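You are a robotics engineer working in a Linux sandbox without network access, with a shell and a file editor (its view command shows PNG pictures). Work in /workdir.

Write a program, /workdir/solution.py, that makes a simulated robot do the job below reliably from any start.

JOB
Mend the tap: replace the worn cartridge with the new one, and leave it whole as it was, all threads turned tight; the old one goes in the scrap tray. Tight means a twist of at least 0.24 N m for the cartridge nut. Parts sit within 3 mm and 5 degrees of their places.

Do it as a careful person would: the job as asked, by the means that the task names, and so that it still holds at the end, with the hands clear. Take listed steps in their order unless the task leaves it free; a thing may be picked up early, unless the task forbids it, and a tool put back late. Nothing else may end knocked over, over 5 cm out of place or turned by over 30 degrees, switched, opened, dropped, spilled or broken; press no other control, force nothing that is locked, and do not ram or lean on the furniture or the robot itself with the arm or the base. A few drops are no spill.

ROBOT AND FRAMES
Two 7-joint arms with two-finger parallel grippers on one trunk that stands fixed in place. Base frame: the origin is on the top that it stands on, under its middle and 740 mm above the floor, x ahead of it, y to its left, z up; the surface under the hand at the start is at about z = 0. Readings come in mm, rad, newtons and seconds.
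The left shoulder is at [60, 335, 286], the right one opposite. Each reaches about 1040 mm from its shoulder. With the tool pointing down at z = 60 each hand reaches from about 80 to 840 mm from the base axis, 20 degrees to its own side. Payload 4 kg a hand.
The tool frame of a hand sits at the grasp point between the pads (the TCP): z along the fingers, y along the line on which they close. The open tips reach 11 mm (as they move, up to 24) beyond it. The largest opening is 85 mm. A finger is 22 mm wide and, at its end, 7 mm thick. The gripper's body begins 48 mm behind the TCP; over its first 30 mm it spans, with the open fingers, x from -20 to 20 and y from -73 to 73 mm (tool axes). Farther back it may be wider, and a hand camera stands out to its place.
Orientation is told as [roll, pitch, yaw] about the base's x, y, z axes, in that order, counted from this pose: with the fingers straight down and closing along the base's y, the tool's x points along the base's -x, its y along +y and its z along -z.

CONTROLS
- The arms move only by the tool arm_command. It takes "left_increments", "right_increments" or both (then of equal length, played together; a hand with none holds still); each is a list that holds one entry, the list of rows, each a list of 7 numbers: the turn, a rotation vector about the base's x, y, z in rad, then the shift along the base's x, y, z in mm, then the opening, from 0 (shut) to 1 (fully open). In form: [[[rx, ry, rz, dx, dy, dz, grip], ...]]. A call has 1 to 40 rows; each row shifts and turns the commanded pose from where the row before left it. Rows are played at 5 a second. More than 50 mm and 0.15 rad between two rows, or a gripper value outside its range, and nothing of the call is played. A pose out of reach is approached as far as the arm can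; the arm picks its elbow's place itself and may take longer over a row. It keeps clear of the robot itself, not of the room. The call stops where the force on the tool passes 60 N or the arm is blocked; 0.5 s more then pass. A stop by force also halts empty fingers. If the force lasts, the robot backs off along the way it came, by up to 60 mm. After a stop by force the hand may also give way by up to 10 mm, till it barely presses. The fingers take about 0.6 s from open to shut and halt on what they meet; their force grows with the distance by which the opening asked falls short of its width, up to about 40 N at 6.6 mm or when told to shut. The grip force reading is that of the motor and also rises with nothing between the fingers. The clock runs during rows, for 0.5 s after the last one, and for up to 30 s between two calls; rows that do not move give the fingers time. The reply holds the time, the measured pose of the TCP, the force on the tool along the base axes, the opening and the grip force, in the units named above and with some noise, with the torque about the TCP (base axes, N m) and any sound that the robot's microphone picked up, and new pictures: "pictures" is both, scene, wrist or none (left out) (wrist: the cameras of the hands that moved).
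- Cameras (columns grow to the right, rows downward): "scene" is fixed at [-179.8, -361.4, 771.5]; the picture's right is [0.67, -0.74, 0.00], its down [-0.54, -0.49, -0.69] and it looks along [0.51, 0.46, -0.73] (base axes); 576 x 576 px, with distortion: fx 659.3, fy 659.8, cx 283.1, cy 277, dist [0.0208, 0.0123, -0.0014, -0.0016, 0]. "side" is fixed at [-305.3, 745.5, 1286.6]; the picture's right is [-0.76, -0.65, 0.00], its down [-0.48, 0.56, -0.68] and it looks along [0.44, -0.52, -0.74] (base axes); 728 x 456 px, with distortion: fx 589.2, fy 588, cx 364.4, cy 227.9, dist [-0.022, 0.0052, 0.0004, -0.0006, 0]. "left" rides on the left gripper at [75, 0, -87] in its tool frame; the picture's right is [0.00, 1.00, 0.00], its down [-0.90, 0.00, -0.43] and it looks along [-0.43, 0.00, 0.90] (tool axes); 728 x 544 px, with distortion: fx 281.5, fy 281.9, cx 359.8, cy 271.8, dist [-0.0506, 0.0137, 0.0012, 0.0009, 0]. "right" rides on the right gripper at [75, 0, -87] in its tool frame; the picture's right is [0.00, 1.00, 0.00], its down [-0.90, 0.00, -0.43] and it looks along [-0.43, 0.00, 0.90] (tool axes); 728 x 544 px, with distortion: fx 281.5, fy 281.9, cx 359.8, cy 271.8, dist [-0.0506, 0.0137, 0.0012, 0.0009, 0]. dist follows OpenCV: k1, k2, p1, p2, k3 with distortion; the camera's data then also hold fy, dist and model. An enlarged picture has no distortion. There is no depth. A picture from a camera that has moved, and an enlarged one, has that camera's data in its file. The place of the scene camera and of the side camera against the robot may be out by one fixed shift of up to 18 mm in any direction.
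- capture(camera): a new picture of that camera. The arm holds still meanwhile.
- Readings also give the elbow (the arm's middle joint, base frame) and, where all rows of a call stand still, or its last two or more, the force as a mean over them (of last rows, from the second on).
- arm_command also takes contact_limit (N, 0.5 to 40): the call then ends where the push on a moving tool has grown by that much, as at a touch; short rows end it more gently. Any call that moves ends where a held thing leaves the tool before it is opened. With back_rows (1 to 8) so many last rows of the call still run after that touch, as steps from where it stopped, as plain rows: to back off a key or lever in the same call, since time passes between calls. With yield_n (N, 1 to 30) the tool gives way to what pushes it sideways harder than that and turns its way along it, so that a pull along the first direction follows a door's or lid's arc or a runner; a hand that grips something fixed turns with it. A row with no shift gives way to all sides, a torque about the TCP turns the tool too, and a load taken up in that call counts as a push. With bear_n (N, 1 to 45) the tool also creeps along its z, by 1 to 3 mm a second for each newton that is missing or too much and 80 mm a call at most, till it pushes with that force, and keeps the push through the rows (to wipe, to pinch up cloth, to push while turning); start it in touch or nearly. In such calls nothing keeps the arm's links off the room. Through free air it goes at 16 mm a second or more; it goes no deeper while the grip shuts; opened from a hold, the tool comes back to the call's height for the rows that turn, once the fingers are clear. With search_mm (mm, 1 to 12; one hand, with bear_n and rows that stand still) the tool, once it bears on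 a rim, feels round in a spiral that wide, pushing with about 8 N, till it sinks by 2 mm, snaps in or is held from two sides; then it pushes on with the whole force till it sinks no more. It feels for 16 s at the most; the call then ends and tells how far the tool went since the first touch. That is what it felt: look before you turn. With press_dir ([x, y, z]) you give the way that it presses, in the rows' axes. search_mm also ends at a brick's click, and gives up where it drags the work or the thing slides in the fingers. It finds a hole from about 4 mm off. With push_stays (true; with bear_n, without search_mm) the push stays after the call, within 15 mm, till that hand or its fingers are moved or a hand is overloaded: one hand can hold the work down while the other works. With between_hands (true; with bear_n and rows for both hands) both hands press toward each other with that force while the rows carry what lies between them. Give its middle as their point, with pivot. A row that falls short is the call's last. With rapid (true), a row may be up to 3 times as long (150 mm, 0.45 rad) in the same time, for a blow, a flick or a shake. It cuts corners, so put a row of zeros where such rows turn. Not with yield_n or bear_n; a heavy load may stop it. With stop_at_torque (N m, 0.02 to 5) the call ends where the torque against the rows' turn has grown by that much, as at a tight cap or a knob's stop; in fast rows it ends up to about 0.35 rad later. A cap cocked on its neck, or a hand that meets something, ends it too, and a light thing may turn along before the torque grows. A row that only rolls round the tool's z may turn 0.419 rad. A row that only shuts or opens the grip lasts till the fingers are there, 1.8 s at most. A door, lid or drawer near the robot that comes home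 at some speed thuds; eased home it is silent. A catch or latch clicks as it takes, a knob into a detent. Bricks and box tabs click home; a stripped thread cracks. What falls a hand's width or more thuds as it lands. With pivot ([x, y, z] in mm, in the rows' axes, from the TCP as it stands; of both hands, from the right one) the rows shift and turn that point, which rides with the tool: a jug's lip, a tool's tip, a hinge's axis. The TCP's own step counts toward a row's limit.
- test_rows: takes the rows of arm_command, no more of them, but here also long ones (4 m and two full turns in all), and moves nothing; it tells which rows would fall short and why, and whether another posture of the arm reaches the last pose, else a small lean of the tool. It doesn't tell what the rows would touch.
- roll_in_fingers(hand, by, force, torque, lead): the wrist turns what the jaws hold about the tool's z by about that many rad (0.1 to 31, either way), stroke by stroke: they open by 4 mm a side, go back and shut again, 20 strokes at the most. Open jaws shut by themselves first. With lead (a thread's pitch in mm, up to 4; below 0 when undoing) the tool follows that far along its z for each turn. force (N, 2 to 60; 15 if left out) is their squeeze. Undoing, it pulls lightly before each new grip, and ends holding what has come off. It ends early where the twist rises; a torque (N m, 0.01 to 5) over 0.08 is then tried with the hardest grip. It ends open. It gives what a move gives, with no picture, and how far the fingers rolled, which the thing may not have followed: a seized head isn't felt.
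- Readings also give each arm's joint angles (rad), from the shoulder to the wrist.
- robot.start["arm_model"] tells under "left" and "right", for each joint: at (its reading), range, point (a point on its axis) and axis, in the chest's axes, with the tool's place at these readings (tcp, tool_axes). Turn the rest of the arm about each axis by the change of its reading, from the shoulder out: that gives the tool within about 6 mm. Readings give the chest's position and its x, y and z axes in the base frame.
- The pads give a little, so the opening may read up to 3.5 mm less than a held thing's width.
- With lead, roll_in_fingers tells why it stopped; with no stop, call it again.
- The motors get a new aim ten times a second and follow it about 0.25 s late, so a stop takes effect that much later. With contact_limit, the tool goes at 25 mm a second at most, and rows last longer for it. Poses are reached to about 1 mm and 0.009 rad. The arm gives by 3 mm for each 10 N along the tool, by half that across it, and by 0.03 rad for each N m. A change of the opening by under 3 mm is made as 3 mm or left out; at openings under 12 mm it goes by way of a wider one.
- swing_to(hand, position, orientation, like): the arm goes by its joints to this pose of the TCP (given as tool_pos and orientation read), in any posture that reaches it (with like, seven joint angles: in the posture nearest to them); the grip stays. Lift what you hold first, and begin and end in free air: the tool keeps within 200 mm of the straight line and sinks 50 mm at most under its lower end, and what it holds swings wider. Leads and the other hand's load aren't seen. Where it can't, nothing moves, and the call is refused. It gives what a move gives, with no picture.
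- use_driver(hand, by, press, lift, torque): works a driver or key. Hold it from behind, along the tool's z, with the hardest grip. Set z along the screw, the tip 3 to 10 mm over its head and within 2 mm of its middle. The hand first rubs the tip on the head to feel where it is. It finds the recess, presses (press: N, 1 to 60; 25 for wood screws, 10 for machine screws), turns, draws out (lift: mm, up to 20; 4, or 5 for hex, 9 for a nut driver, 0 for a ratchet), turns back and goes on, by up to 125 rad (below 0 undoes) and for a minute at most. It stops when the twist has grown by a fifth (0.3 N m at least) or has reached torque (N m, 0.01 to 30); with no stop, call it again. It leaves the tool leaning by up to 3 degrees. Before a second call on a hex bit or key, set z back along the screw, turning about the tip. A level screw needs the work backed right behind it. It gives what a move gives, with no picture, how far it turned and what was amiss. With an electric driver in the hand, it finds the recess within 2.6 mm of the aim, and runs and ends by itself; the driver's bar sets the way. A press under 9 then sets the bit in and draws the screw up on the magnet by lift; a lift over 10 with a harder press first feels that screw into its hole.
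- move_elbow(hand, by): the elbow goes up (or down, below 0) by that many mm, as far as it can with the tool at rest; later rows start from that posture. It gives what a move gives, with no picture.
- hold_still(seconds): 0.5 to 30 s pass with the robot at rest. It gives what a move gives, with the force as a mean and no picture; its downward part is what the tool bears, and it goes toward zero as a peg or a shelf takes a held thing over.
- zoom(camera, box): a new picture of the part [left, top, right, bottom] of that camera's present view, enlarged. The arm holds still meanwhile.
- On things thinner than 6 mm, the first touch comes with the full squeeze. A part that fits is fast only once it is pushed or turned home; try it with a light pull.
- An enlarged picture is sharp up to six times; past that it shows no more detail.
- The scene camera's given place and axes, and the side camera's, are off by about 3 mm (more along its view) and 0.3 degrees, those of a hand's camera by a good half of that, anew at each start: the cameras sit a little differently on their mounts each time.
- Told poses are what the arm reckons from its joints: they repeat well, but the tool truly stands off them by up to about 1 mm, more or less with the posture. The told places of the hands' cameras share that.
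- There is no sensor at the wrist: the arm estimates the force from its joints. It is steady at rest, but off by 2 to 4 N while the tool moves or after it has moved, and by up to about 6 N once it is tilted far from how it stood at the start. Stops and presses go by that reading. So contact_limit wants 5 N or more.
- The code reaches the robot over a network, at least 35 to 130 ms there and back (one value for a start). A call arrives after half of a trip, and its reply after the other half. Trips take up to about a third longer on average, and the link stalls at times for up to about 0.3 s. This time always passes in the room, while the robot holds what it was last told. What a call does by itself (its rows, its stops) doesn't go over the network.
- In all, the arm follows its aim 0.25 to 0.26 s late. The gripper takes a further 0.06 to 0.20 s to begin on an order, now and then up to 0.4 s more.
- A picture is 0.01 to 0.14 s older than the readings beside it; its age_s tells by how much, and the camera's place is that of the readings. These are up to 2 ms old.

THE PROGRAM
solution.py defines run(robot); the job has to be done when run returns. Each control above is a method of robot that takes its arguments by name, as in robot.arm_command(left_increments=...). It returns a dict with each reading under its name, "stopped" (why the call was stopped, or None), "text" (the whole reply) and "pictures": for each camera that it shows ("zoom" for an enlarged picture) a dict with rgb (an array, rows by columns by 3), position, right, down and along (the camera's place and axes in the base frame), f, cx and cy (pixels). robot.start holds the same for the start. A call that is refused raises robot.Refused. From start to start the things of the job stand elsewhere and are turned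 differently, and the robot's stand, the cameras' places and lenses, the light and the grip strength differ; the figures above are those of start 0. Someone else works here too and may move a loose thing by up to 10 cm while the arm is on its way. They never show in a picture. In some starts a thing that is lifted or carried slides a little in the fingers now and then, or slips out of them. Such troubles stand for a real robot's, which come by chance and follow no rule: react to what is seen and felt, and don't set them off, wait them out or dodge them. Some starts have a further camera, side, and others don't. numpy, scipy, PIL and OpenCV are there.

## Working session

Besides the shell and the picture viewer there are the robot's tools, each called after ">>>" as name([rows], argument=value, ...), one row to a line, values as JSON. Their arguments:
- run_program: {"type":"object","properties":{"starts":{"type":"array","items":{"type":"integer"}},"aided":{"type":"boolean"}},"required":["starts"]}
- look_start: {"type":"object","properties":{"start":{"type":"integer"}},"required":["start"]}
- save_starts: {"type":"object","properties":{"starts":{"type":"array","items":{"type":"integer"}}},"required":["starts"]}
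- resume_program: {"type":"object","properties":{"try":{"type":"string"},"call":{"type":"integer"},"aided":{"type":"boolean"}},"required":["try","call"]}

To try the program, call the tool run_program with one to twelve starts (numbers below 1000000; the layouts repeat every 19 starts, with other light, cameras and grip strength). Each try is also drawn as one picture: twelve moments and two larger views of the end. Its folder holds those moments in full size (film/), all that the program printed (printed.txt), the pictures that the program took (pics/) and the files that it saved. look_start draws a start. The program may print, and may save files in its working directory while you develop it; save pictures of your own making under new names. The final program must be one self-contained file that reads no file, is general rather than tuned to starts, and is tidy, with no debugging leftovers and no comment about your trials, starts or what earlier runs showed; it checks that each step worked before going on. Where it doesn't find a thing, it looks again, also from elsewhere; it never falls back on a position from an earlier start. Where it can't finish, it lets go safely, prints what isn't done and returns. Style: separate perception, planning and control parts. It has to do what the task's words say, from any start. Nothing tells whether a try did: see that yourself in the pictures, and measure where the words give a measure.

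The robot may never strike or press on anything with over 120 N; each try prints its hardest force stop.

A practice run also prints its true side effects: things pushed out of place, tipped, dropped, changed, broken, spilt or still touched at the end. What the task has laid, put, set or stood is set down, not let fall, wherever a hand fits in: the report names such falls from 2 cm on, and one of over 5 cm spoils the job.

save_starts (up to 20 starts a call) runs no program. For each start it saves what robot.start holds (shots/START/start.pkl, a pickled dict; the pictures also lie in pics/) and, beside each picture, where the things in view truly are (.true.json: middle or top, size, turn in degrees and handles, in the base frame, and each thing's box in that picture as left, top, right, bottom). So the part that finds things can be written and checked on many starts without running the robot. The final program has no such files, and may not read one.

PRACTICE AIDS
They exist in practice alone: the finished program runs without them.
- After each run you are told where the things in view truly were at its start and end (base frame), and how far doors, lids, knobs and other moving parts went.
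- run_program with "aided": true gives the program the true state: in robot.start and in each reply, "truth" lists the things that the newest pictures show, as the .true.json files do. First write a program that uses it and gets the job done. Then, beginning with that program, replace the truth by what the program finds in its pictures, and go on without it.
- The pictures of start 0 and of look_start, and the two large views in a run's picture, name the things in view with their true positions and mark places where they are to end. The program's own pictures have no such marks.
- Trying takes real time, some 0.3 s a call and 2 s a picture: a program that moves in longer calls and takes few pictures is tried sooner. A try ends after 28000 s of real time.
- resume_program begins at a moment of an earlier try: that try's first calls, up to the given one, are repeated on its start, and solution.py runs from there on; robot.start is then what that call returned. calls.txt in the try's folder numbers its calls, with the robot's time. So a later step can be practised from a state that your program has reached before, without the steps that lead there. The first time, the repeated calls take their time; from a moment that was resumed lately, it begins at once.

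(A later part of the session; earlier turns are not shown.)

```bash
cd /workdir; cat src/60_task.py
```

```text
# ======================================================================================
# The job
# ======================================================================================

TRIES = 10
SURE = 0.35           # the support from which a fit is believed where the part is expected
FOUND = 0.47          # and where it is searched for
NUT_TORQUE = 0.5      # N m, well over what counts as tight
SNAP_FORCES = 22, 27, 34   # N, tried in turn to push the dome cover and the lever home
STROKE = 4 * np.pi / 3     # rad that the hand turns the nut back with one grip
ENTRY = {NEW: 38, NUT: 17.3, DOME: 14, LEVER: 11.3}   # mm over its seat where a part first meets the tap
STANDS_PROUD = {NEW: 2.5, NUT: 7.5, DOME: 5, LEVER: 6}  # mm over its seat where it may come to rest unpushed


class Mender:
    def __init__(self, robot):
        self.robot = robot
        self.world = World()
        self.arms = {side: Arm(robot, side) for side in ("left", "right")}
        self.work_with("right")
        self.tap = None
        self.panorama = []
        self.surveyed = []
        self.lost = {}
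        self.nut_turns = 0

    def work_with(self, side):
        self.arm = self.arms[side]
        self.idle = next(arm for arm in self.arms.values() if arm is not self.arm)
        self.planner = Planner(self.world, self.arm.reach)

    def steps(self):
        return [("find the tap, the tray and the new cartridge", self.survey),
                ("take off the lever", lambda: self.put_aside(LEVER)),
                ("take off the dome cover", lambda: self.put_aside(DOME)),
                ("unscrew the nut", lambda: self.put_aside(NUT)),
                ("put the worn cartridge in the scrap tray", self.scrap),
                ("put in the new cartridge", lambda: self.put_on(NEW)),
                ("screw the nut tight", self.fasten),
                ("push on the dome cover", lambda: self.put_on(DOME)),
                ("push on the lever", lambda: self.put_on(LEVER))]

    # ---- Getting about ----------------------------------------------------------------

    def travel(self, goal, *onward):
        """Takes the hand to the goal, if there is a way there and to the poses that come after it."""
        arm = self.arm
        arm.raise_elbow()
        for path in self.planner.routes(arm.pose, goal, arm.opening, arm.load):
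            if arm.reaches([*path, *onward]):
                arm.follow(path)
                return True
        arm.reach.barred.append(goal)
        return False

    def make_way(self, *places, gain=40):
        """Swings the idle arm away from the tap and the places, where that gains it so many mm."""
        idle, places = self.idle, [self.tap[:3, 3], *places]
        busy = np.vstack([spaced(p, self.arm.reach.shoulder, 50) for p in places] + places)
        self.mind(idle, self.arm)
        try:
            for goal in Planner(self.world, idle.reach).restings(idle.pose, busy, gain)[:4]:
                path = idle.reach.arc(idle.pose, goal)
                if idle.reaches(path):
                    idle.follow(path)
                    break
        finally:
            self.mind(self.arm, idle)

    def mind(self, moving, still):
        """Notes where one arm stands still, for the other to keep away from it."""
        self.world.places[OTHER_HAND] = still.pose
        moving.reach.other_arm = np.linspace(still.reach.shoulder, backed(still.pose, still.reach.hand)[:3, 3], 8)[:, :2]

    def persist(self, step):
        """Runs the step till it ends without a mishap."""
        self.arm.reach.barred.clear()
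        for _ in range(TRIES):
            try:
                if step() is not False:
                    return
            except Mishap as mishap:
                print(f"Trying again: {mishap}.")
                self.recover()
        raise Stuck(f"it did not work in {TRIES} tries")

    def recover(self):
        """Leaves the hand empty and in free air; a part that was in it is to be looked for."""
        arm = self.arm
        for _ in range(2):
            if arm.holding:
                try:
                    arm.feel(line(arm.pose, raised(arm.pose, np.clip(230 - arm.pose[2, 3], 1, STAND_OFF)), 10))
                    self.park(self.planner.parking(arm.load.part, self.tap))
                    return
                except Mishap as mishap:
                    print(f"Could not set it aside: {mishap}.")
        self.lower_load()
        if arm.load:
            self.lost[arm.load.part] = carry(arm.pose @ arm.load.pose, arm.load.part.pivot)
        arm.let_go(max(arm.opening + 8, 30))
        arm.feel(line(arm.pose, backed(arm.pose, np.clip(260 - arm.pose[2, 3], 1, STAND_OFF))))

    def lower_load(self):
        """Lowers what the hand holds till it rests on something."""
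        arm = self.arm
        if arm.holding:
            drop = carry(arm.pose @ arm.load.pose, arm.load.part.skin)[:, 2].min()
            with contextlib.suppress(Mishap):
                arm.feel(line(arm.pose, raised(arm.pose, -drop), 3), contact_limit=7)

    # ---- Survey -----------------------------------------------------------------------

    def survey(self):
        views = [arm.first_view for arm in self.arms.values()]
        for view in views:
            self.world.table.add(view)
        self.tap = find_tap(views)
        if self.tap is None:
            self.tap = self.explore(views, find_tap, "tap")
        self.place_tap(views)
        picture = self.robot.start["pictures"]["scene"]
        tray = find_box(TRAY, "red", [*views, View(picture, pose(), white_balance(picture))], [])
        places = [self.tap[:3, 3], *blue_spots(views)[:1]]
        if tray is not None:
            places.append(tray[:3, 3])
            self.world.table.leave_out(TRAY, tray)
        self.work_with(choose_side(self.robot.start, places))
        self.persist(lambda: self.rest_idle_arm(places))
        self.persist(self.circle_the_tap)
        self.place_tap(self.panorama)
        fixtures = {BLOCK: find_box(BLOCK, "wood", self.panorama, self.world.others()),
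                    LEAFLET: find_leaflet(self.tap, self.panorama, self.world.others())}
        self.world.places.update({shape: T for shape, T in fixtures.items() if T is not None})
        self.find_tray(list(self.panorama))
        for shape, T in self.world.others(OTHER_HAND):
            self.world.table.leave_out(shape, T)
        self.lost[NEW] = None
        self.persist(lambda: self.search(NEW))
        self.world.table.leave_out(NEW, self.world.places[NEW])
        self.surveyed = self.world.others()

    def find_tray(self, views):
        self.world.places[TRAY] = self.explore(
            views, lambda views: find_box(TRAY, "red", views, self.world.others()), "scrap tray")

    def place_tap(self, views):
        self.world.places.update({SLAB: self.tap, BODY: self.tap})
        self.world.places.update({part: self.seat(part) for part in (WORN, NUT, DOME, LEVER)})
        self.world.places[SPOUT] = find_spout(self.tap, views)
        self.world.table.leave_out(SLAB, self.tap)

    def seat(self, part):
        return raised(self.tap, part.seat)

    def explore(self, views, find, name):
        """Adds views from new places over the table till `find` gives something."""
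        for _ in range(10):
            found = find(views)
            if found is not None:
                return found
            goal = self.planner.lookout([view.hand for view in views])
            if goal is None:
                break
            if self.travel(goal):
                views.append(self.arm.look())
                self.world.table.add(views[-1])
        raise Stuck(f"the {name} is nowhere to be seen")

    def rest_idle_arm(self, places):
        """Draws the idle arm in toward its shoulder and swings it away from the work as far as it sees room."""
        idle = self.idle
        idle.straighten()
        radius, azimuth, _, yaw = idle.reach.polar(idle.pose)[:4]
        idle.follow(idle.reach.arc(idle.pose, idle.reach.from_polar([min(radius, 280), azimuth, 440, yaw, 0, 0, 0])))
        for _ in range(4):
            self.world.table.add(idle.look())
            self.make_way(*places, gain=5)

    def circle_the_tap(self):
        """Turns the hand over the tap, high for the lie of the table and low for the lever's
        dots, which tell how the camera sits on the hand and just where the tap's axis is."""
        arm, sightings, panorama = self.arm, [], []
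        dots = carry(self.seat(LEVER), LEVER.dots.mean(0))
        arm.go(raised(arm.pose, max(1, 350 - arm.pose[2, 3])), 30)
        arm.straighten()
        first = np.sign(arm.reach.posture(arm.pose)[3])
        tour = [(330, roll) for roll in (2.4, 1.2, 0, -1.2, -2.4)] + [(225, roll) for roll in (-2.3, -0.8, 0.8, 2.3)]
        for z, roll in tour:
            goal = arm.reach.over(np.r_[dots[:2], z], first * roll)
            while np.isinf(arm.reach.strain(goal)) and goal[2, 3] > 230:
                goal = raised(goal, -10)
            if not panorama:
                arm.follow(arm.reach.arc(arm.pose, raised(goal, 20)))
            arm.follow(arm.reach.arc(arm.pose, goal))
            if z > 300:
                panorama.append(arm.look())
                self.world.table.add(panorama[-1])
            view = arm.look_at(dots, 25)
            sightings += [(view, pixels) for pixels, T in dot_pairs(view) if apart(T, self.seat(LEVER))[0] < 15][:1]
        if len(sightings) < 6:
            raise Mishap("the lever's dots don't show")
        arm.slant, axis, misfit = calibrate(sightings)
        if misfit > 0.6:
            raise Mishap("the views of the lever's dots disagree")
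        for view in panorama:
            view.place(view.told @ arm.slant)
        slab = refine(SLAB, self.tap, panorama, self.world.others(SLAB), STANDING, np.eye(3), 5)
        self.tap, self.panorama = upright(np.r_[axis, 0], yaw_of(slab.pose)), panorama

    # ---- Finding a part ---------------------------------------------------------------

    def look_at(self, part, T):
        return self.arm.look_at(carry(T, part.middle), part.radius + 10)

    def lose(self, part, why):
        self.lost[part] = carry(self.world.places.pop(part), part.pivot)
        raise Mishap(why)

    def sight(self, part, standing=True):
        """Fits the part where it is believed to be, from where the hand is; else it is lost."""
        T, others = self.world.places[part], self.world.others(part)
        views = [self.look_at(part, T)]
        fit = (locate_standing if standing and tilt_of(T) < 1e-3 else locate_near)(part, T, views, others)
        if fit.support < SURE:
            self.lose(part, f"the {part.name} is not where it was")
        return nearest_alike(part, fit.pose, T)

    def search(self, part):
        """Looks for a lost part at one likely spot after the other."""
        last, tried = self.lost[part], []
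        self.arm.jaws(WIDEST)
        if last is not None and norm(last[:2] - self.tap[:2, 3]) < 30 and last[2] > 85:
            if self.examine(part, self.seat(part)[:3, 3] + part.pivot, part.seat + np.arange(0, 42, 3.0)):
                return
        for spot in self.likely_spots(part, last):
            if all(norm(spot[:2] - other[:2]) > 12 for other in tried):
                tried.append(spot)
                levels = self.world.levels_near(spot)
                if self.examine(part, np.r_[spot[:2], levels[-1] + 15], levels):
                    return
        raise Mishap(f"the {part.name} was not found")

    def likely_spots(self, part, last):
        """Where the part was last; then what has changed since the survey, as seen from the places
        of the survey and at last from others."""
        if last is None:
            yield from blue_spots(self.panorama)[:2]
        elif last[2] < 70:
            yield last
        places, pairs = self.world.resting_places(self.tap[:3, 3]), []
        known = [(shape, T) for shape, T in self.world.others() + self.surveyed
                 if isinstance(shape, Part) and shape is not part or shape in (BODY, SPOUT)]
        for least, views in ((0.1, self.panorama[::2]), (0.04, self.panorama[1::2])):
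            pairs += [(before, self.arm.look()) for before in views if self.travel(before.hand)]
            yield from blue_spots([now for _, now in pairs])[:1] if part is NEW else []
            yield from changed_spots(pairs, known, places, least)
        visited = [view.hand for view in self.panorama]
        for _ in range(4):
            visited.append(self.planner.lookout(visited))
            if visited[-1] is None:
                break
            if self.travel(visited[-1]):
                now = self.arm.look()
                before = min(self.panorama, key=lambda view: norm(view.eye - now.eye))
                yield from changed_spots([(before, now)], self.world.others(), places, 0.12)[:2]

    def examine(self, part, spot, levels):
        """Looks at a spot from several sides; tells whether the part lies there, and notes how."""
        views = []
        self.make_way(spot)
        for goal in self.planner.viewpoints(spot, 130, 3):
            if self.travel(goal):
                views.append(self.arm.look_at(spot, part.radius + 28))
        if len(views) < 2:
            return False
        T, support = locate_anyhow(part, spot, levels, views, self.world.others(part))
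        if support < FOUND or (T[2, 3] < 80 and self.world.overlaps(part, T)):
            return False
        if not has_its_colour(part, T, views):
            return False
        self.world.places[part] = self.world.at_rest(part, T)
        del self.lost[part]
        return True

    def check_load(self):
        """Sees how the part sits in the fingers now; tells whether that is as before."""
        arm = self.arm
        part, before = arm.load
        view = self.look_at(part, arm.pose @ before)
        fit = locate_held(part, view.hand @ before, view)
        if fit.support < SURE:
            raise Mishap(f"it does not show how the {part.name} sits in the fingers")
        arm.load = Load(part, nearest_alike(part, inverse(view.hand) @ fit.pose, before))
        return alike(before, arm.load.pose, 2.5, 0.06)

    def check_tray(self):
        """Sees from over the tray whether it is still there, and else finds it anew."""
        arm = self.arm
        T, others = self.world.places.pop(TRAY), self.world.others(TRAY)
        others.append((arm.load.part, arm.pose @ arm.load.pose))
        fit = locate(TRAY, [T], lattice(ticks_within(6, 3), ticks_within(6, 3), [0]), [arm.look()], others, STANDING, 3)
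        if fit.support > 0.25 and apart(fit.pose, T)[0] < 6:
            self.world.places[TRAY] = T
            return True
        arm.go(raised(arm.pose, 280 - arm.pose[2, 3]))
        self.find_tray([arm.look()])
        return False

    # ---- Handling a part --------------------------------------------------------------

    def approach(self, part, targets, pitch=np.pi):
        """Goes to stand off from the best grasp that takes the part to one of the targets; gives that grasp."""
        for _ in range(TRIES):
            grasp = self.planner.grasp(part, targets, pitch)
            if grasp is None:
                break
            hand = self.world.places[part] @ grasp.pose
            if self.travel(backed(hand, STAND_OFF), hand):
                return grasp
        return None

    def take_hold(self, part, grasp):
        """Shuts the fingers on the part ahead. None if it has moved and needs a new plan."""
        arm = self.arm
        believed = self.world.places[part]
        arm.jaws(grasp.width + grasp.gap)
        T = self.world.places[part] = self.sight(part)
        distance, angle = apart(T, believed)
        cramped = np.isinf(self.planner.tightness(part, T, grasp._replace(reserve=grasp.reserve - 2)))
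        if distance > 5 or angle > 0.15 or cramped:
            return None
        hand = T @ grasp.pose
        arm.go(backed(hand, 32))
        try:
            arm.go(hand, 5, contact_limit=9)
        except Mishap:
            self.lose(part, f"the fingers met something on their way round the {part.name}")
        arm.settle(hand)
        arm.jaws(0)
        if not -7 < arm.opening - grasp.width < 2.5:
            self.lose(part, f"the fingers did not close on the {part.name} as they should")
        held = inverse(arm.pose) @ T
        return Load(part, shifted(held, -EY * carry(held, part.pivot)[1]))

    def pick(self, part, grasp):
        """Takes the part and lifts it clear; tells False if it had moved and needs a new plan."""
        arm = self.arm
        load = self.take_hold(part, grasp)
        if not load:
            return False
        if part is NUT and self.sits_level(NUT):
            self.unscrew(grasp.width)
        del self.world.places[part]
        arm.load, hand = load, arm.pose
        out = self.planner.way_out(hand, arm.opening, load)
        path = line(hand, raised(hand, STAND_OFF) if out is None else out, 3)
        arm.follow(path[:5] + path[-1:4:-3][::-1])
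        self.check_load()
        return True

    def grip_nut_anew(self, width, way):
        """Moves the grip on by whole flats, so that the wrist can then turn a full stroke that way."""
        arm = self.arm
        hand = arm.pose
        back = way * FLATS[1] * np.floor((way * arm.reach.posture(hand)[3] + 2.5) / FLATS[1])
        arm.jaws(width + JAW_GAP)
        arm.roll(-back)
        arm.raise_elbow()
        arm.settle(hand_down(np.r_[self.tap[:2, 3], hand[2, 3]], yaw_of(hand) - back))
        arm.jaws(0)

    def screw_down(self, width):
        """Turns the held nut on, stroke by stroke; tells whether it came to stand against the full twist."""
        arm = self.arm
        for _ in range(9):
            for angle, pitch, pace in ((STROKE, THREAD_PITCH, 0.15), (0.4, 0, 0.04)):
                self.grip_nut_anew(width, -1)
                roll = arm.reach.posture(arm.pose)[3]
                stop = arm.roll(-angle, pitch, pace, stop_at_torque=NUT_TORQUE)
                self.nut_turns += (roll - arm.reach.posture(arm.pose)[3]) / (2 * np.pi)
                if not stop:
                    break
            else:
                return True
        return False

    def unscrew(self, width):
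        """Turns the held nut back, stroke by stroke, till a light pull takes it off its thread."""
        arm = self.arm
        for _ in range(9):
            self.grip_nut_anew(width, 1)
            hand, lead = arm.pose, THREAD_PITCH * STROKE / (2 * np.pi)
            arm.feel([raised(hand, 1)])
            if arm.roll(STROKE, THREAD_PITCH):
                raise Mishap("the nut does not turn")
            low = arm.pose[2, 3]
            if not arm.feel(line(arm.pose, raised(arm.pose, 7), 1.5), contact_limit=9) and arm.pose[2, 3] > low + 4.5:
                return
            arm.feel([raised(arm.pose, hand[2, 3] + lead - arm.pose[2, 3])])
        raise Mishap("the nut does not come off its thread")

    def placing(self, targets):
        """The best of the targets for the load as it is held, or None."""
        load = self.arm.load
        placing = self.planner.placing(load.part, Grasp(inverse(load.pose), self.arm.opening, 0.3), targets)
        return placing and placing[1]

    def head_for(self, targets, height):
        """Carries the load to stand off from the best target that there is a way to; gives that target."""
        arm = self.arm
        for _ in range(2 * TRIES):
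            target = self.placing(targets())
            if target is None:
                break
            if apart(arm.pose @ arm.load.pose, raised(target, height))[0] < 20:
                return target
            hand = target @ inverse(arm.load.pose)
            if self.travel(backed(hand, STAND_OFF), hand) and self.check_load():
                if targets != self.planner.scrapping or self.check_tray():
                    return target
        raise Mishap(f"the {arm.load.part.name} can't be put there as it is held")

    def bring_over(self, targets, height):
        """Carries the load to so many mm over the best of the targets, and gives that target."""
        arm = self.arm
        for _ in range(5):
            target = self.head_for(targets, height)
            over = raised(target, height)
            arm.go(over @ inverse(arm.load.pose), 5, contact_limit=12)
            self.check_load()
            distance, angle = apart(arm.pose @ arm.load.pose, over)
            if distance < 2 and angle < 0.06:
                arm.settle(over @ inverse(arm.load.pose))
                return target
        raise Mishap(f"the {arm.load.part.name} keeps sliding in the fingers")

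    def lower_to(self, target, force=6):
        """Lowers the load gently till it rests; gives how far over the target that is."""
        arm = self.arm
        arm.feel(line(arm.pose, raised(target, -2) @ inverse(arm.load.pose), 2), contact_limit=force)
        return (arm.pose @ arm.load.pose)[2, 3] - target[2, 3]

    def lower_into(self, seats):
        """Lowers the load into one of its seats, afresh where it catches; gives the pose it rests in."""
        arm, part = self.arm, self.arm.load.part
        for force in (6, 8, 9):
            target = self.bring_over(seats, ENTRY[part] + 8)
            proud = self.lower_to(target, force)
            if proud < STANDS_PROUD[part]:
                return raised(target, proud if part is NUT else 0)
            arm.go(raised(arm.pose, ENTRY[part] + 8 - proud), 4)
        raise Mishap(f"the {part.name} stopped {proud:.1f} mm short of its seat")

    def release(self, T):
        self.world.places[self.arm.load.part] = T
        self.arm.let_go(self.arm.opening + JAW_GAP)
        self.arm.go(backed(self.arm.pose, STAND_OFF))

    def set_down(self, targets):
        """Puts the load on the best of the targets; if it has to go there tipped, it is to be looked for."""
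        part = self.arm.load.part
        target = self.bring_over(targets, 12)
        if self.lower_to(target) > 3:
            raise Mishap(f"the {part.name} met something on its way down")
        if tilt_of(target) > 0.05:
            self.release(target)
            self.lost[part] = carry(self.world.places.pop(part), part.pivot)
        else:
            level = max(z for z in self.world.levels_near(target[:3, 3]) if z < target[2, 3] + 1)
            self.release(raised(target, level - target[2, 3]))
            self.world.places[part] = self.sight(part)

    def park(self, spots):
        self.set_down(lambda: spots)

    def fetch(self, part, targets, pitch=np.pi):
        """Picks the part up so that it can go to one of the targets. Where one grasp can't do
        that, it stands the part on the table instead, and tells False."""
        if part in self.lost:
            self.search(part)
        self.make_way(*(self.world.places[thing][:3, 3] for thing in ((part, TRAY) if part is WORN else (part,))))
        grasp = self.approach(part, targets(), pitch)
        if grasp:
            return self.pick(part, grasp)
        spots = self.planner.parking(part, self.tap)
        grasp = self.approach(part, spots)
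        if grasp is None:
            raise Stuck(f"there is no way to take hold of the {part.name}")
        if self.pick(part, grasp):
            self.park(spots)
        return False

    # ---- The steps --------------------------------------------------------------------

    def put_aside(self, part):
        def step():
            if part in self.lost:
                self.search(part)
            if not self.on_tap(part):
                return True
            if self.fetch(part, lambda: self.planner.parking(part, self.tap), 0.01):
                self.park(self.planner.parking(part, self.tap))
            return False

        self.persist(step)

    def scrap(self):
        def step():
            if WORN in self.lost:
                self.search(WORN)
            in_tray = carry(inverse(self.world.places[TRAY]) @ self.world.places[WORN], WORN.middle)
            if np.all(np.abs(in_tray) < (55, 40, 45)):
                return True
            if self.fetch(WORN, self.planner.scrapping):
                self.set_down(self.planner.scrapping)
            return False

        self.persist(step)

    def put_on(self, part):
        def seats():
            turns = np.arange(0, 2 * np.pi, np.pi / 6) if part in (NUT, DOME) else [0]
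            return [Target(self.seat(part) @ upright((0, 0, 0), a), 0.5 * (a > 0)) for a in turns]

        def step():
            if not self.fetch(part, seats, 0.3):
                return False
            self.arm.snapped = False
            T = self.lower_into(seats)
            if part is LEVER:
                self.arm.press(SNAP_FORCES[0])
            self.release(T)
            if part in (DOME, LEVER):
                self.snap_home(part)
            self.check_seated(part)

        self.persist(step)

    def snap_home(self, part):
        """Pushes on the part's top with both fingertips till it is heard to snap."""
        arm = self.arm
        for force in SNAP_FORCES:
            if arm.snapped:
                return
            top = raised(self.seat(part), part.solids[0].rims[:, 1].max() + tip_reach(22))
            hand = min((top @ hand_down((0, 0, 0), a) for a in (0, np.pi)), key=arm.reach.strain)
            arm.jaws(22)
            if self.travel(raised(hand, 40), hand):
                arm.go(raised(hand, STANDS_PROUD[part] + 2))
                arm.feel(line(arm.pose, hand, 1.5), contact_limit=6)
                arm.press(force)
                arm.go(raised(hand, STAND_OFF))
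        if not arm.snapped:
            raise Mishap(f"the {part.name} has not snapped home")

    def check_seated(self, part):
        """Sees that the part sits in the tap, and the right way round. What has snapped home is level."""
        self.arm.jaws(max(self.arm.opening, 60))
        T = self.world.places[part] = self.sight(part, standing=part in (DOME, LEVER))
        askew = part.dots is not None and abs(wrap(yaw_of(T) - yaw_of(self.tap))) > np.radians(3.3)
        if askew or not self.sits_level(part):
            raise Mishap(f"the {part.name} is not in its seat")
        if part is not NUT:
            self.world.places[part] = self.seat(part)

    def fasten(self):
        def step():
            if NUT in self.lost:
                self.search(NUT)
            if not self.sits_level(NUT):
                self.put_on(NUT)
                self.nut_turns = 0
            grasp = self.approach(NUT, [Target(self.world.places[NUT])], 0.01)
            if not grasp or not self.take_hold(NUT, grasp):
                return False
            tight = self.screw_down(grasp.width)
            self.arm.let_go(grasp.width + JAW_GAP)
            self.arm.go(backed(self.arm.pose, STAND_OFF))
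            if tight and self.nut_turns > THREAD_TURNS - 0.5:
                self.world.places[NUT] = self.seat(NUT)
                return True
            print("Trying again: the nut has not run down its whole thread.")
            self.put_aside(NUT)
            return False

        self.persist(step)

    def sits_level(self, part):
        off = inverse(self.seat(part)) @ self.world.places[part]
        return tilt_of(off) < 0.075 and norm(off[:2, 3]) < 3 and -3 < off[2, 3] < STANDS_PROUD[part]

    def on_tap(self, part):
        T = self.world.places[part]
        return norm(T[:2, 3] - self.tap[:2, 3]) < 45 and T[2, 3] > 70

    def stand_clear(self):
        if self.arm.load:
            self.recover()
        self.arm.feel(line(self.arm.pose, raised(self.arm.pose, max(1, 300 - self.arm.pose[2, 3]))))


def nearest_alike(part, T, like):
    """Of the poses in which the part is the same as at T, the one nearest to `like`."""
    if part.dots is not None:
        return T
    spin = yaw_of(inverse(T) @ like)
    return T @ upright((0, 0, 0), spin - wrap(spin, part.period) if part.period else spin)


def run(robot):
    mender = Mender(robot)
    steps = mender.steps()
    for done, (name, step) in enumerate(steps):
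        try:
            step()
        except (Stuck, Mishap) as trouble:
            print(f"Could not {name}: {trouble}.")
            print("Not done: " + "; ".join(name for name, _ in steps[done:]) + ".")
            break
    else:
        print("The tap is mended.")
    try:
        mender.stand_clear()
    except Mishap as mishap:
        print(f"Could not draw the hand clear: {mishap}.")
```

```bash
cd /workdir; cat src/00_head.py src/10_geometry.py src/15_things.py src/50_control.py
```

```text
"""Mend a mixer tap: swap its worn cartridge for the new one.

The lever, the dome cover and the cartridge nut come off and are stood on the table, the
worn cartridge goes to the scrap tray, and the tap is built up again round the new one.
"""
import contextlib
import functools
import itertools
import re
from collections import namedtuple

import cv2
import numpy as np
from scipy.optimize import least_squares
from scipy.spatial.transform import Rotation

# ======================================================================================
# Geometry: poses are 4 x 4 matrices in mm; solids know their distance field and edges
# ======================================================================================

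EX, EY, EZ = np.eye(3)
DOWN = np.diag([-1.0, 1.0, -1.0])


def pose(at=(0, 0, 0), axes=None):
    T = np.eye(4)
    T[:3, 3] = at
    if axes is not None:
        T[:3, :3] = axes
    return T


def turn(axis, angle):
    return Rotation.from_rotvec(np.asarray(axis, float) * angle).as_matrix()


def upright(at, yaw=0.0):
    return pose(at, turn(EZ, yaw))


def hand_down(at, yaw=0.0):
    return pose(at, turn(EZ, yaw) @ DOWN)


def inverse(T):
    return pose(-T[:3, :3].T @ T[:3, 3], T[:3, :3].T)


def carry(T, points):
    return np.asarray(points, float) @ T[:3, :3].T + T[:3, 3]


def shifted(T, by):
    return pose(T[:3, 3] + by, T[:3, :3])


def raised(T, by):
    return shifted(T, by * EZ)


def rotation_between(A, B):
    """The rotation vector, in base axes, that takes pose A's axes to pose B's."""
    return Rotation.from_matrix(B[:3, :3] @ A[:3, :3].T).as_rotvec()


def yaw_of(T):
    """The heading of a part or a hand, read from its y axis."""
    return np.arctan2(-T[0, 1], T[1, 1])


def tilt_of(T):
    return np.arccos(np.clip(T[2, 2], -1, 1))


def apart(A, B):
    """The distance and the angle between two poses."""
    return norm(B[:3, 3] - A[:3, 3]), norm(rotation_between(A, B))


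def alike(A, B, distance, angle):
    return norm(B[:3, 3] - A[:3, 3]) < distance and norm(rotation_between(A, B)) < angle


def nudged(T, pivot, shift, rotation):
    """The pose turned by a rotation vector about a point, and shifted."""
    R = turn(rotation, 1)
    return pose(pivot + shift + R @ (T[:3, 3] - pivot), R @ T[:3, :3])


def wrap(angle, period=2 * np.pi):
    return (angle + period / 2) % period - period / 2


def norm(v):
    return np.sqrt(np.einsum("...i,...i", v, v))


def unit(v):
    return v / np.maximum(norm(v), 1e-9)[..., None]


def lattice(*ticks):
    return np.stack(np.meshgrid(*ticks, indexing="ij"), -1).reshape(-1, len(ticks))


def ticks_within(reach, step):
    return np.arange(-int(reach / step), int(reach / step) + 1) * float(step)


def spaced(a, b, step):
    """Points between a and b, at the middles of equal pieces."""
    a, b = np.asarray(a, float), np.asarray(b, float)
    n = max(2, int(norm(b - a) / step))
    return a + (b - a) * ((np.arange(n) + 0.5) / n)[:, None]


@functools.lru_cache(maxsize=4096)
def segment_edge(a, b, step):
    points = spaced(a, b, step)
    return np.hstack([points, np.tile(unit(np.subtract(b, a, dtype=float)), (len(points), 1))])


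@functools.lru_cache(maxsize=4096)
def circle_edge(radius, z, step):
    a = np.linspace(0, 2 * np.pi, max(8, int(2 * np.pi * radius / step)), endpoint=False)
    c, s = np.cos(a), np.sin(a)
    return np.stack([radius * c, radius * s, z + 0 * a, -s, c, 0 * a], 1)


def outside(gaps):
    """The distance to a solid that is the overlap of mutually square slabs."""
    return norm(np.maximum(gaps, 0)) + np.minimum(gaps.max(-1), 0)


def stretch_within(normals, offsets, starts, ways):
    """From where to where, between 0 and 1, the lines start + t * way run inside all planes."""
    closing = ways @ normals.T + 1e-9
    t = (offsets - 0.2 - starts @ normals.T) / closing
    return np.maximum(np.where(closing < 0, t, 0).max(1), 0), np.minimum(np.where(closing > 0, t, 1).min(1), 1)


class Solid:
    """A piece of a shape, placed by `frame` in its owner."""

    def __init__(self, frame=None):
        self.frame = pose() if frame is None else frame
        self.to_own = inverse(self.frame)

    def distance(self, points):
        return self.own_distance(carry(self.to_own, points))

    def blocks(self, starts, ends):
        """Which of the lines from start to end pass through the solid."""
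        return self.own_blocks(carry(self.to_own, starts), (ends - starts) @ self.frame[:3, :3])

    def edges(self, eye, step):
        """Rows of point and direction on the creases, and on the outline seen from eye."""
        rows = np.vstack(self.own_edges(carry(self.to_own, eye), step))
        return np.hstack([carry(self.frame, rows[:, :3]), rows[:, 3:] @ self.frame[:3, :3].T])

    def skin(self, step):
        return carry(self.frame, self.own_skin(step))


class Box(Solid):
    NORMALS = np.vstack([np.eye(3), -np.eye(3)])

    def __init__(self, low, high, frame=None):
        super().__init__(frame)
        self.low, self.high = np.minimum(low, high) * 1.0, np.maximum(low, high) * 1.0
        corners = list(itertools.product(*zip(self.low, self.high)))
        self.creases = [(a, b) for a, b in itertools.combinations(corners, 2)
                        if np.count_nonzero(np.subtract(a, b)) == 1]

    def own_distance(self, p):
        return outside(np.maximum(self.low - p, p - self.high))

    def own_blocks(self, starts, ways):
        enter, leave = stretch_within(self.NORMALS, np.r_[self.high, -self.low], starts, ways)
        return enter < leave

    def own_edges(self, eye, step):
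        return [segment_edge(a, b, step) for a, b in self.creases]

    def own_skin(self, step):
        grid = lattice(*(np.linspace(a, b, int(np.ceil((b - a) / step)) + 1)
                         for a, b in zip(self.low, self.high)))
        return grid[self.own_distance(grid) > -1e-6]


class Lathe(Solid):
    """A solid of revolution about z; `profile` lists (radius, z) anticlockwise round its section."""

    def __init__(self, profile, frame=None):
        super().__init__(frame)
        a = np.array(profile, float)
        b = np.roll(a, -1, 0)
        sharp = np.sum(unit(b - a) * unit(a - np.roll(a, 1, 0)), 1) < 0.93
        self.rims = a[sharp & (a[:, 0] > 0)]
        faces = (a[:, 0] > 0) | (b[:, 0] > 0)
        self.feet, self.runs = a[faces], (b - a)[faces] + (0, 1e-4)

    def own_distance(self, p):
        r = np.hypot(p[..., 0], p[..., 1])[..., None] - self.feet[:, 0]
        z = p[..., 2:] - self.feet[:, 1]
        dr, dz = self.runs.T
        share = np.clip((r * dr + z * dz) / (dr * dr + dz * dz), 0, 1)
        crossings = np.sum((z / dz >= 0) & (z / dz < 1) & (r < z / dz * dr), -1)
        return np.hypot(r - share * dr, z - share * dz).min(-1) * (1 - 2 * (crossings % 2))

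    def own_blocks(self, starts, ways):
        dr, dz = self.runs.T
        share, climb = (starts[:, 2:] - self.feet[:, 1]) / dz, ways[:, 2:] / dz
        radius, growth = self.feet[:, 0] + share * dr, climb * dr
        p, w = starts[:, :2], ways[:, :2]
        a = np.sum(w * w, 1)[:, None] - growth ** 2 + 1e-9
        b = np.sum(p * w, 1)[:, None] - radius * growth
        square = b * b - a * (np.sum(p * p, 1)[:, None] - radius ** 2)
        t = (-b + np.array([1, -1])[:, None, None] * np.sqrt(np.abs(square))) / a
        on_face = (square > 0) & (np.abs(share + t * climb - 0.5) <= 0.5)
        return np.any(on_face & (t > 1.2 / norm(ways)[:, None]) & (t < 1), (0, 2))

    def own_edges(self, eye, step):
        rows = [circle_edge(r, z, step) for r, z in self.rims]
        reach, bearing = np.hypot(eye[0], eye[1]), np.arctan2(eye[1], eye[0])
        for (r, z), (dr, dz) in zip(self.feet, self.runs):
            cosine = (r + (eye[2] - z) * dr / dz) / (reach + 1e-9)
            if dz > 4 and abs(cosine) < 0.7:
                for a in bearing + np.arccos(cosine) * np.array([-1, 1]):
                    way = np.array([np.cos(a), np.sin(a)])
                    rows.append(segment_edge((*(r * way), z), (*((r + dr) * way), z + dz), step))
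        return rows

    def own_skin(self, step):
        rims = [foot + run * share for foot, run in zip(self.feet, self.runs)
                for share in np.linspace(0, 1, int(norm(run) / step) + 1, endpoint=False)]
        return np.vstack([circle_edge(r, z, step)[:, :3] for r, z in rims if r > 0])


class Hexagon(Solid):
    """A bored hexagonal prism along z with two of its flats square to y."""

    def __init__(self, across, z0, z1, bore):
        super().__init__()
        self.z0, self.z1, self.bore = z0, z1, bore
        a = np.arange(7) * np.pi / 3
        self.corners = np.stack([np.cos(a), np.sin(a)], 1) * across / np.sqrt(3)
        self.normals = np.vstack([np.stack([-np.sin(a[:6]), np.cos(a[:6]), np.zeros(6)], 1), EZ, -EZ])
        self.offsets = np.r_[[across / 2] * 6, z1, -z0]

    def own_distance(self, p):
        gaps = p @ self.normals.T - self.offsets
        d = outside(np.stack([gaps[..., :6].max(-1), gaps[..., 6:].max(-1)], -1))
        return np.maximum(d, self.bore - norm(p[..., :2]))

    def own_blocks(self, starts, ways):
        enter, leave = stretch_within(self.normals, self.offsets, starts, ways)
        widest = np.maximum(*(norm((starts + t[:, None] * ways)[:, :2]) for t in (enter, leave)))
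        return (enter < leave) & (widest > self.bore + 0.2)

    def own_edges(self, eye, step):
        rows = [circle_edge(self.bore, self.z1, step)]
        for a, b in zip(self.corners, self.corners[1:]):
            rows += [segment_edge((*a, z), (*b, z), step) for z in (self.z0, self.z1)]
            rows.append(segment_edge((*a, self.z0), (*a, self.z1), step))
        return rows

    def own_skin(self, step):
        corners = [(*c, z) for c in self.corners[:6] for z in (self.z0, self.z1)]
        return np.vstack([corners, np.vstack(self.own_edges(None, step))[:, :3]])


def rod(a, b, radius):
    along, length = unit(np.subtract(b, a, dtype=float)), norm(np.subtract(b, a))
    across = unit(np.cross(along, EZ if abs(along[2]) < 0.9 else EX))
    frame = pose(a, np.stack([across, np.cross(along, across), along], 1))
    return Lathe([(0, 0), (radius, 0), (radius, length), (0, length)], frame)


class Shape:
    """A union of solids. `marks` are painted circles, as (centre, radius), square to z."""

    def __init__(self, solids, marks=()):
        self.solids, self.marks = solids, marks
        self.skin = np.vstack([s.skin(7.0) for s in solids])
        low, high = self.skin.min(0), self.skin.max(0)
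        self.middle, self.size = (low + high) / 2, high - low
        self.radius = norm(self.skin - self.middle).max()
        self.pivot = self.middle[2] * EZ

    def distance(self, points):
        return np.min([s.distance(points) for s in self.solids], 0)

    def blocks(self, starts, ends):
        return np.any([s.blocks(starts, ends) for s in self.solids], 0)

    def edges(self, eye, step):
        marks = [circle_edge(radius, 0, step) + np.r_[centre, 0, 0, 0] for centre, radius in self.marks]
        return np.vstack([s.edges(eye, step) for s in self.solids] + marks)


# ======================================================================================
# The things of the job. The tap's frame lies on the table under its axis; the lever
# points along -x and the red dots lie toward +y. A seated part has the same axes.
# ======================================================================================

# A way to hold a part: the pads' middle lies `height` up its axis, the fingertips reach
# `bite` beyond that, and the jaws close across `width` at one of the `spins`.
Grip = namedtuple("Grip", "height bite width spins cost")
FACETS = np.radians(np.arange(7.5, 360, 15))
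FLATS = np.radians(np.arange(0, 360, 60))
STEM = 9


class Part(Shape):
    """A loose part. `seat` is the height of its foot in the tap, `period` the turn after
    which its outline repeats, and `dots` the (height, radius) of its red and blue dot."""

    def __init__(self, name, solids, seat, grips, period, dots=None):
        self.dots = None if dots is None else np.array([(0, 8, dots[0]), (0, -8, dots[0])])
        super().__init__(solids, [] if dots is None else [(centre, dots[1]) for centre in self.dots])
        self.name, self.seat, self.grips, self.period = name, seat, grips, period


def cartridge(name):
    solids = [Lathe([(0, 4), (17.5, 4), (17.5, 34.7), (16.5, 35.7), (12, 35.7), (12, 51.4), (11.1, 52.3), (0, 52.3)]),
              Box((-STEM / 2, -STEM / 2, 52.3), (STEM / 2, STEM / 2, 68.3))]
    square = np.arange(4) * np.pi / 2
    grips = [Grip(61, 6.5, STEM, square, 0.2), Grip(65, 5, STEM, square, 0.6),
             Grip(46, 5, 24, FACETS, 0.0), Grip(49, 4, 24, FACETS, 0.5),
             Grip(22, 8, 35, FACETS, 0.1), Grip(31, 5, 35, FACETS, 0.5), Grip(11, 5, 35, FACETS, 0.5)]
    part = Part(name, solids, 87, grips, np.pi / 2, (52.4, 2.6))
    part.skin = np.vstack([part.skin, circle_edge(14, 0, 7)[:, :3]])  # the pegs under its base
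    return part


LEVER = Part("lever", [Lathe([(0, 0), (22.5, 0), (22.5, 20.9), (19.4, 24), (0, 24)]),
                       Box((-68.2, -9, -7), (0, 9, 0), pose((-16.1, 0, 23.9), turn(EY, np.radians(6))))],
             144, [Grip(12, 7, 45, FACETS[[0, 11, 12, 23]], 0), Grip(12, 7, 45, FACETS, 0.3)], 2 * np.pi, (24.5, 3))
DOME = Part("dome cover",
            [Lathe([(21.5, 0), (24, 0), (23.9, 12.1), (22.55, 16.85), (9.45, 18.55), (9.45, 15.55), (20.5, 14)])],
            125.2, [Grip(9, 5, 47.7, FACETS, 0)], 0)
NUT = Part("cartridge nut", [Hexagon(34.1, 5.6, 16.3, 12.45), Lathe([(12.45, 0), (17.4, 0), (17.4, 6.5), (12.45, 6.5)])],
           122, [Grip(11, 4.8, 34.1, FLATS, 0), Grip(11, 4.8, 39.4, FLATS + np.pi / 6, 0.7)], np.pi / 3)
NEW = cartridge("new cartridge")
WORN = cartridge("worn cartridge")

SLAB = Shape([Box((-70, -110, 18), (90, 110, 38))])
BODY = Shape([Lathe([(0, 38), (24, 38), (24, 124.2), (23.2, 125), (19.5, 125), (18, 123.5), (18, 87), (0, 87)])])
SPOUT = Shape([rod((20, 0, 67), (160, 0, 128.5), 8.5), rod((163, 0, 136), (170, 0, 96), 11)])
BLOCK = Shape([Box((-30, -75, 0), (30, 75, 20))])
TRAY_FLOOR = 4
TRAY = Shape([Box((-65, -50, 0), (65, 50, TRAY_FLOOR))]
             + [Box((-65, s * 47, 0), (65, s * 50, 30)) for s in (-1, 1)]
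             + [Box((s * 62, -50, 0), (s * 65, 50, 30)) for s in (-1, 1)])
TOPS = (SLAB, 38), (BLOCK, 20), (TRAY, TRAY_FLOOR)
LEAFLET_FACE = Box((-210, 0, 0), (210, 12, 297), pose(axes=turn(EX, -0.48)))
LEAFLET = Shape([LEAFLET_FACE, Box((-210, 105, 0), (210, 150, 190))])
THREAD_PITCH = 1.0
THREAD_TURNS = 3
BOARD_HEIGHT = 20

# The robot's own fixed parts, in the base frame, and its hands.
TRUNK = Shape([rod((0, 0, 0), (0, 0, 75), 48), Box((-112, -36, 72), (72, 36, 100)),
               rod((0, 0, 95), (-130, 0, 560), 22)])
ARM_FEET = [Shape([rod((60, y, 0), (60, y, 345), 55)]) for y in (330, -330)]
WIDEST = 85


def tip_reach(opening):
    """How far the fingertips reach beyond the TCP: they swing on links as the jaws move."""
    return np.sqrt(57.5 ** 2 - (opening / 2 - 5.7) ** 2) - 33.2


@functools.lru_cache(maxsize=None)
def gripper(opening):
    """The hand's shape in the tool frame, in two pieces: the fingertips and the rest."""
    tip, half = tip_reach(opening), opening / 2
    crank = 0.8 * (1 - opening / WIDEST) - 0.13
    knuckle = np.array([30.6 + 31.8 * np.cos(crank), -83.5 + 31.8 * np.sin(crank)])
    inner, outer = np.array([half + 7.5, tip - 44.5]), np.array([half + 25.5, tip - 51])

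    def link(a, b, width, side):
        angle = np.arctan2(-side * (b[0] - a[0]), b[1] - a[1])
        frame = pose((0, side * a[0], a[1]), turn(EX, angle))
        return Box((-width, -6, -5), (width, 6, norm(b - a) + 5), frame)

    tips, rest = [], [Box((-20, -40, -80), (20, 40, -48)), rod((0, 0, -135), (0, 0, -76), 42),
                      rod((0, 0, -350), (0, 0, -135), 48),
                      Box((55, -16, -135), (105, 16, -75)), Box((40, -46, -190), (85, 46, -140)),
                      Box((-75, -25, -150), (-35, 25, -95))]
    for side in (-1, 1):
        tips += [Box((-11, side * half, tip - 37.5), (11, side * (half + 7), tip)),
                 Box((-11, side * (half + 7), tip - 40), (11, side * (half + 15), tip - 6))]
        rest += [link(inner, outer, 14, side), link(outer, knuckle, 14, side),
                 link(np.array([13.2, -77.5]), inner, 19.5, side),
                 link(np.array([30.6, -83.5]), knuckle, 14, side)]
    return Shape(tips), Shape(rest)


OTHER_HAND = Shape([solid for piece in gripper(WIDEST) for solid in piece.solids])


# ======================================================================================
# Control: one arm with its hand and its camera
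# ======================================================================================

class Mishap(Exception):
    """A step went wrong in a way that a new try may mend."""


class Stuck(Exception):
    """The job can't go on."""


class Arm:
    def __init__(self, robot, side):
        self.robot, self.side = robot, side
        self.reading = robot.start
        self.reach = Reach(robot.start, side)
        self.grip = 1.0
        self.load = None
        self.snapped = False
        picture = robot.start["pictures"][side]
        self.slant, self.balance = pose(), white_balance(picture)
        self.lens = Camera(picture, self.slant)
        self.bias = pose()
        self.first_view = self.view(picture)

    def read(self, name):
        return np.asarray(self.reading[f"{self.side}_{name}"], float)

    @property
    def opening(self):
        return float(np.clip(self.read("gripper_width"), 0, WIDEST))

    @property
    def holding(self):
        """Whether there is a load, and the fingers are as far apart as it would keep them."""
        return bool(self.load) and self.opening > 0.55 * min(grip.width for grip in self.load.part.grips)

    @property
    def told(self):
        return pose(self.read("tool_pos"), Rotation.from_euler("xyz", self.read("orientation")).as_matrix() @ DOWN)

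    @property
    def pose(self):
        """The tool's pose, in the same reckoning as the camera's latest picture."""
        return self.told @ self.bias

    def view(self, picture):
        view = View(picture, self.slant, self.balance, self.opening)
        self.bias = inverse(self.told) @ view.hand
        return view

    def look(self):
        return self.view(self.robot.capture(camera=self.side)["pictures"][self.side])

    def look_at(self, point, radius):
        self.lens.place(self.pose @ MOUNT @ self.slant)
        reply = self.robot.zoom(camera=self.side, box=self.lens.box_round(point, radius))
        return self.view(reply["pictures"]["zoom"])

    def call(self, control, **arguments):
        """Runs a control and gives the reason why it stopped, if it did."""
        try:
            self.reading = getattr(self.robot, control)(**arguments)
        except self.robot.Refused as refusal:
            raise Mishap(f"{control} was refused: {refusal}") from refusal
        for sound in re.findall(r"\b(snap|pop)\b", self.reading["text"]):
            self.snapped = sound == "snap"
        return self.reading["stopped"]

    def rows(self, steps):
        return [[*map(float, step), self.grip] for step in steps]

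    def play(self, steps, **options):
        """Plays steps of turn and shift with the present grip."""
        rows, stop = self.rows(steps), None
        while not self.load or self.holding:
            if stop or not rows:
                return stop
            stop = self.call("arm_command", **{f"{self.side}_increments": [rows[:40]]}, **options)
            rows = rows[40:]
        raise Mishap(f"the {self.load.part.name} has slipped out of the fingers")

    def steps_along(self, path):
        return [np.r_[rotation_between(a, b), b[:3, 3] - a[:3, 3]] for a, b in zip([self.pose, *path], path)]

    def reaches(self, path):
        """Asks the robot, without moving, whether the arm would get through the poses."""
        rows = self.rows(self.steps_along(path[::-1 - len(path) // 41][::-1]))
        try:
            return "fall short" not in self.robot.test_rows(**{f"{self.side}_increments": [rows]})["text"]
        except self.robot.Refused:
            return False

    def feel(self, path, **options):
        """Follows the poses, and tells whether something stopped the hand on the way."""
        return self.play(self.steps_along(path), **options)

    def follow(self, path, **options):
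        """Follows the poses to their end; where the arm is blocked, it draws back the way it came."""
        poses = [self.pose, *path]
        stop = self.feel(path, **options)
        if stop and "blocked" in stop:
            nearest = np.argmin([np.dot(apart(self.pose, T), (1, 200)) for T in poses])
            self.feel(line(self.pose, poses[max(0, nearest - 3)]))
        if not stop and 6 < apart(self.pose, path[-1])[0] < 25:
            stop = self.feel(line(self.pose, path[-1]), **options)
        distance, angle = apart(self.pose, path[-1])
        if stop or distance > 6 or angle > 0.06:
            raise Mishap(stop or f"the hand ended {distance:.0f} mm and {angle:.2f} rad from its aim")

    def go(self, goal, step=20.0, **options):
        self.follow(line(self.pose, goal, step), **options)

    def settle(self, goal):
        """Takes up what is left between the hand and a goal close by."""
        for _ in range(2):
            distance, angle = apart(self.pose, goal)
            if distance > 0.35 or angle > 0.007:
                self.go(goal, 4)

    def straighten(self):
        """In free air, brings an elbow that stands out sideways up into the plane of the arm."""
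        joints, sense = self.read("joint angles"), self.reach.sense
        if abs(joints[2]) > 0.9:
            goal = self.reach.over(self.pose[:3, 3], sense * np.clip(joints[6], -2.3, 2.3))
            _, azimuth, bend, roll = self.reach.posture(goal)
            self.call("swing_to", hand=self.side, position=goal[:3, 3].tolist(), orientation=[0, 0, yaw_of(goal)],
                      like=[sense * azimuth, 0.1, 0, joints[3], 0, bend, sense * roll])

    def raise_elbow(self):
        """Brings an elbow that has strayed to the side back up, where it is clear of the room."""
        azimuth = self.reach.posture(self.pose)[1]
        if abs((self.read("elbow") - self.reach.shoulder) @ turn(EZ, azimuth)[:, 1]) > 110:
            self.call("move_elbow", hand=self.side, by=300)

    def jaws(self, opening):
        self.grip = float(np.clip(opening / WIDEST, 0, 1))
        self.play([np.zeros(6)])

    def let_go(self, opening):
        self.load = None
        self.jaws(opening)

    def press(self, force):
        """Pushes slowly straight down till it takes that force."""
        self.feel(line(self.pose, raised(self.pose, -6 - 0.6 * force), 1.2), contact_limit=force)

    def roll(self, angle, pitch=0.0, pace=0.2, **options):
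        """Rolls the hand about its own axis, anticlockwise as seen from behind, following a thread of
        that pitch. At up to 0.2 rad a row the wrist does this alone; faster, the elbow swings out."""
        count = int(np.ceil(abs(angle) / pace))
        twist = -self.pose[:3, 2] * angle / max(count, 1)
        return self.play([np.r_[twist, twist * pitch / (2 * np.pi)]] * count, **options)
```

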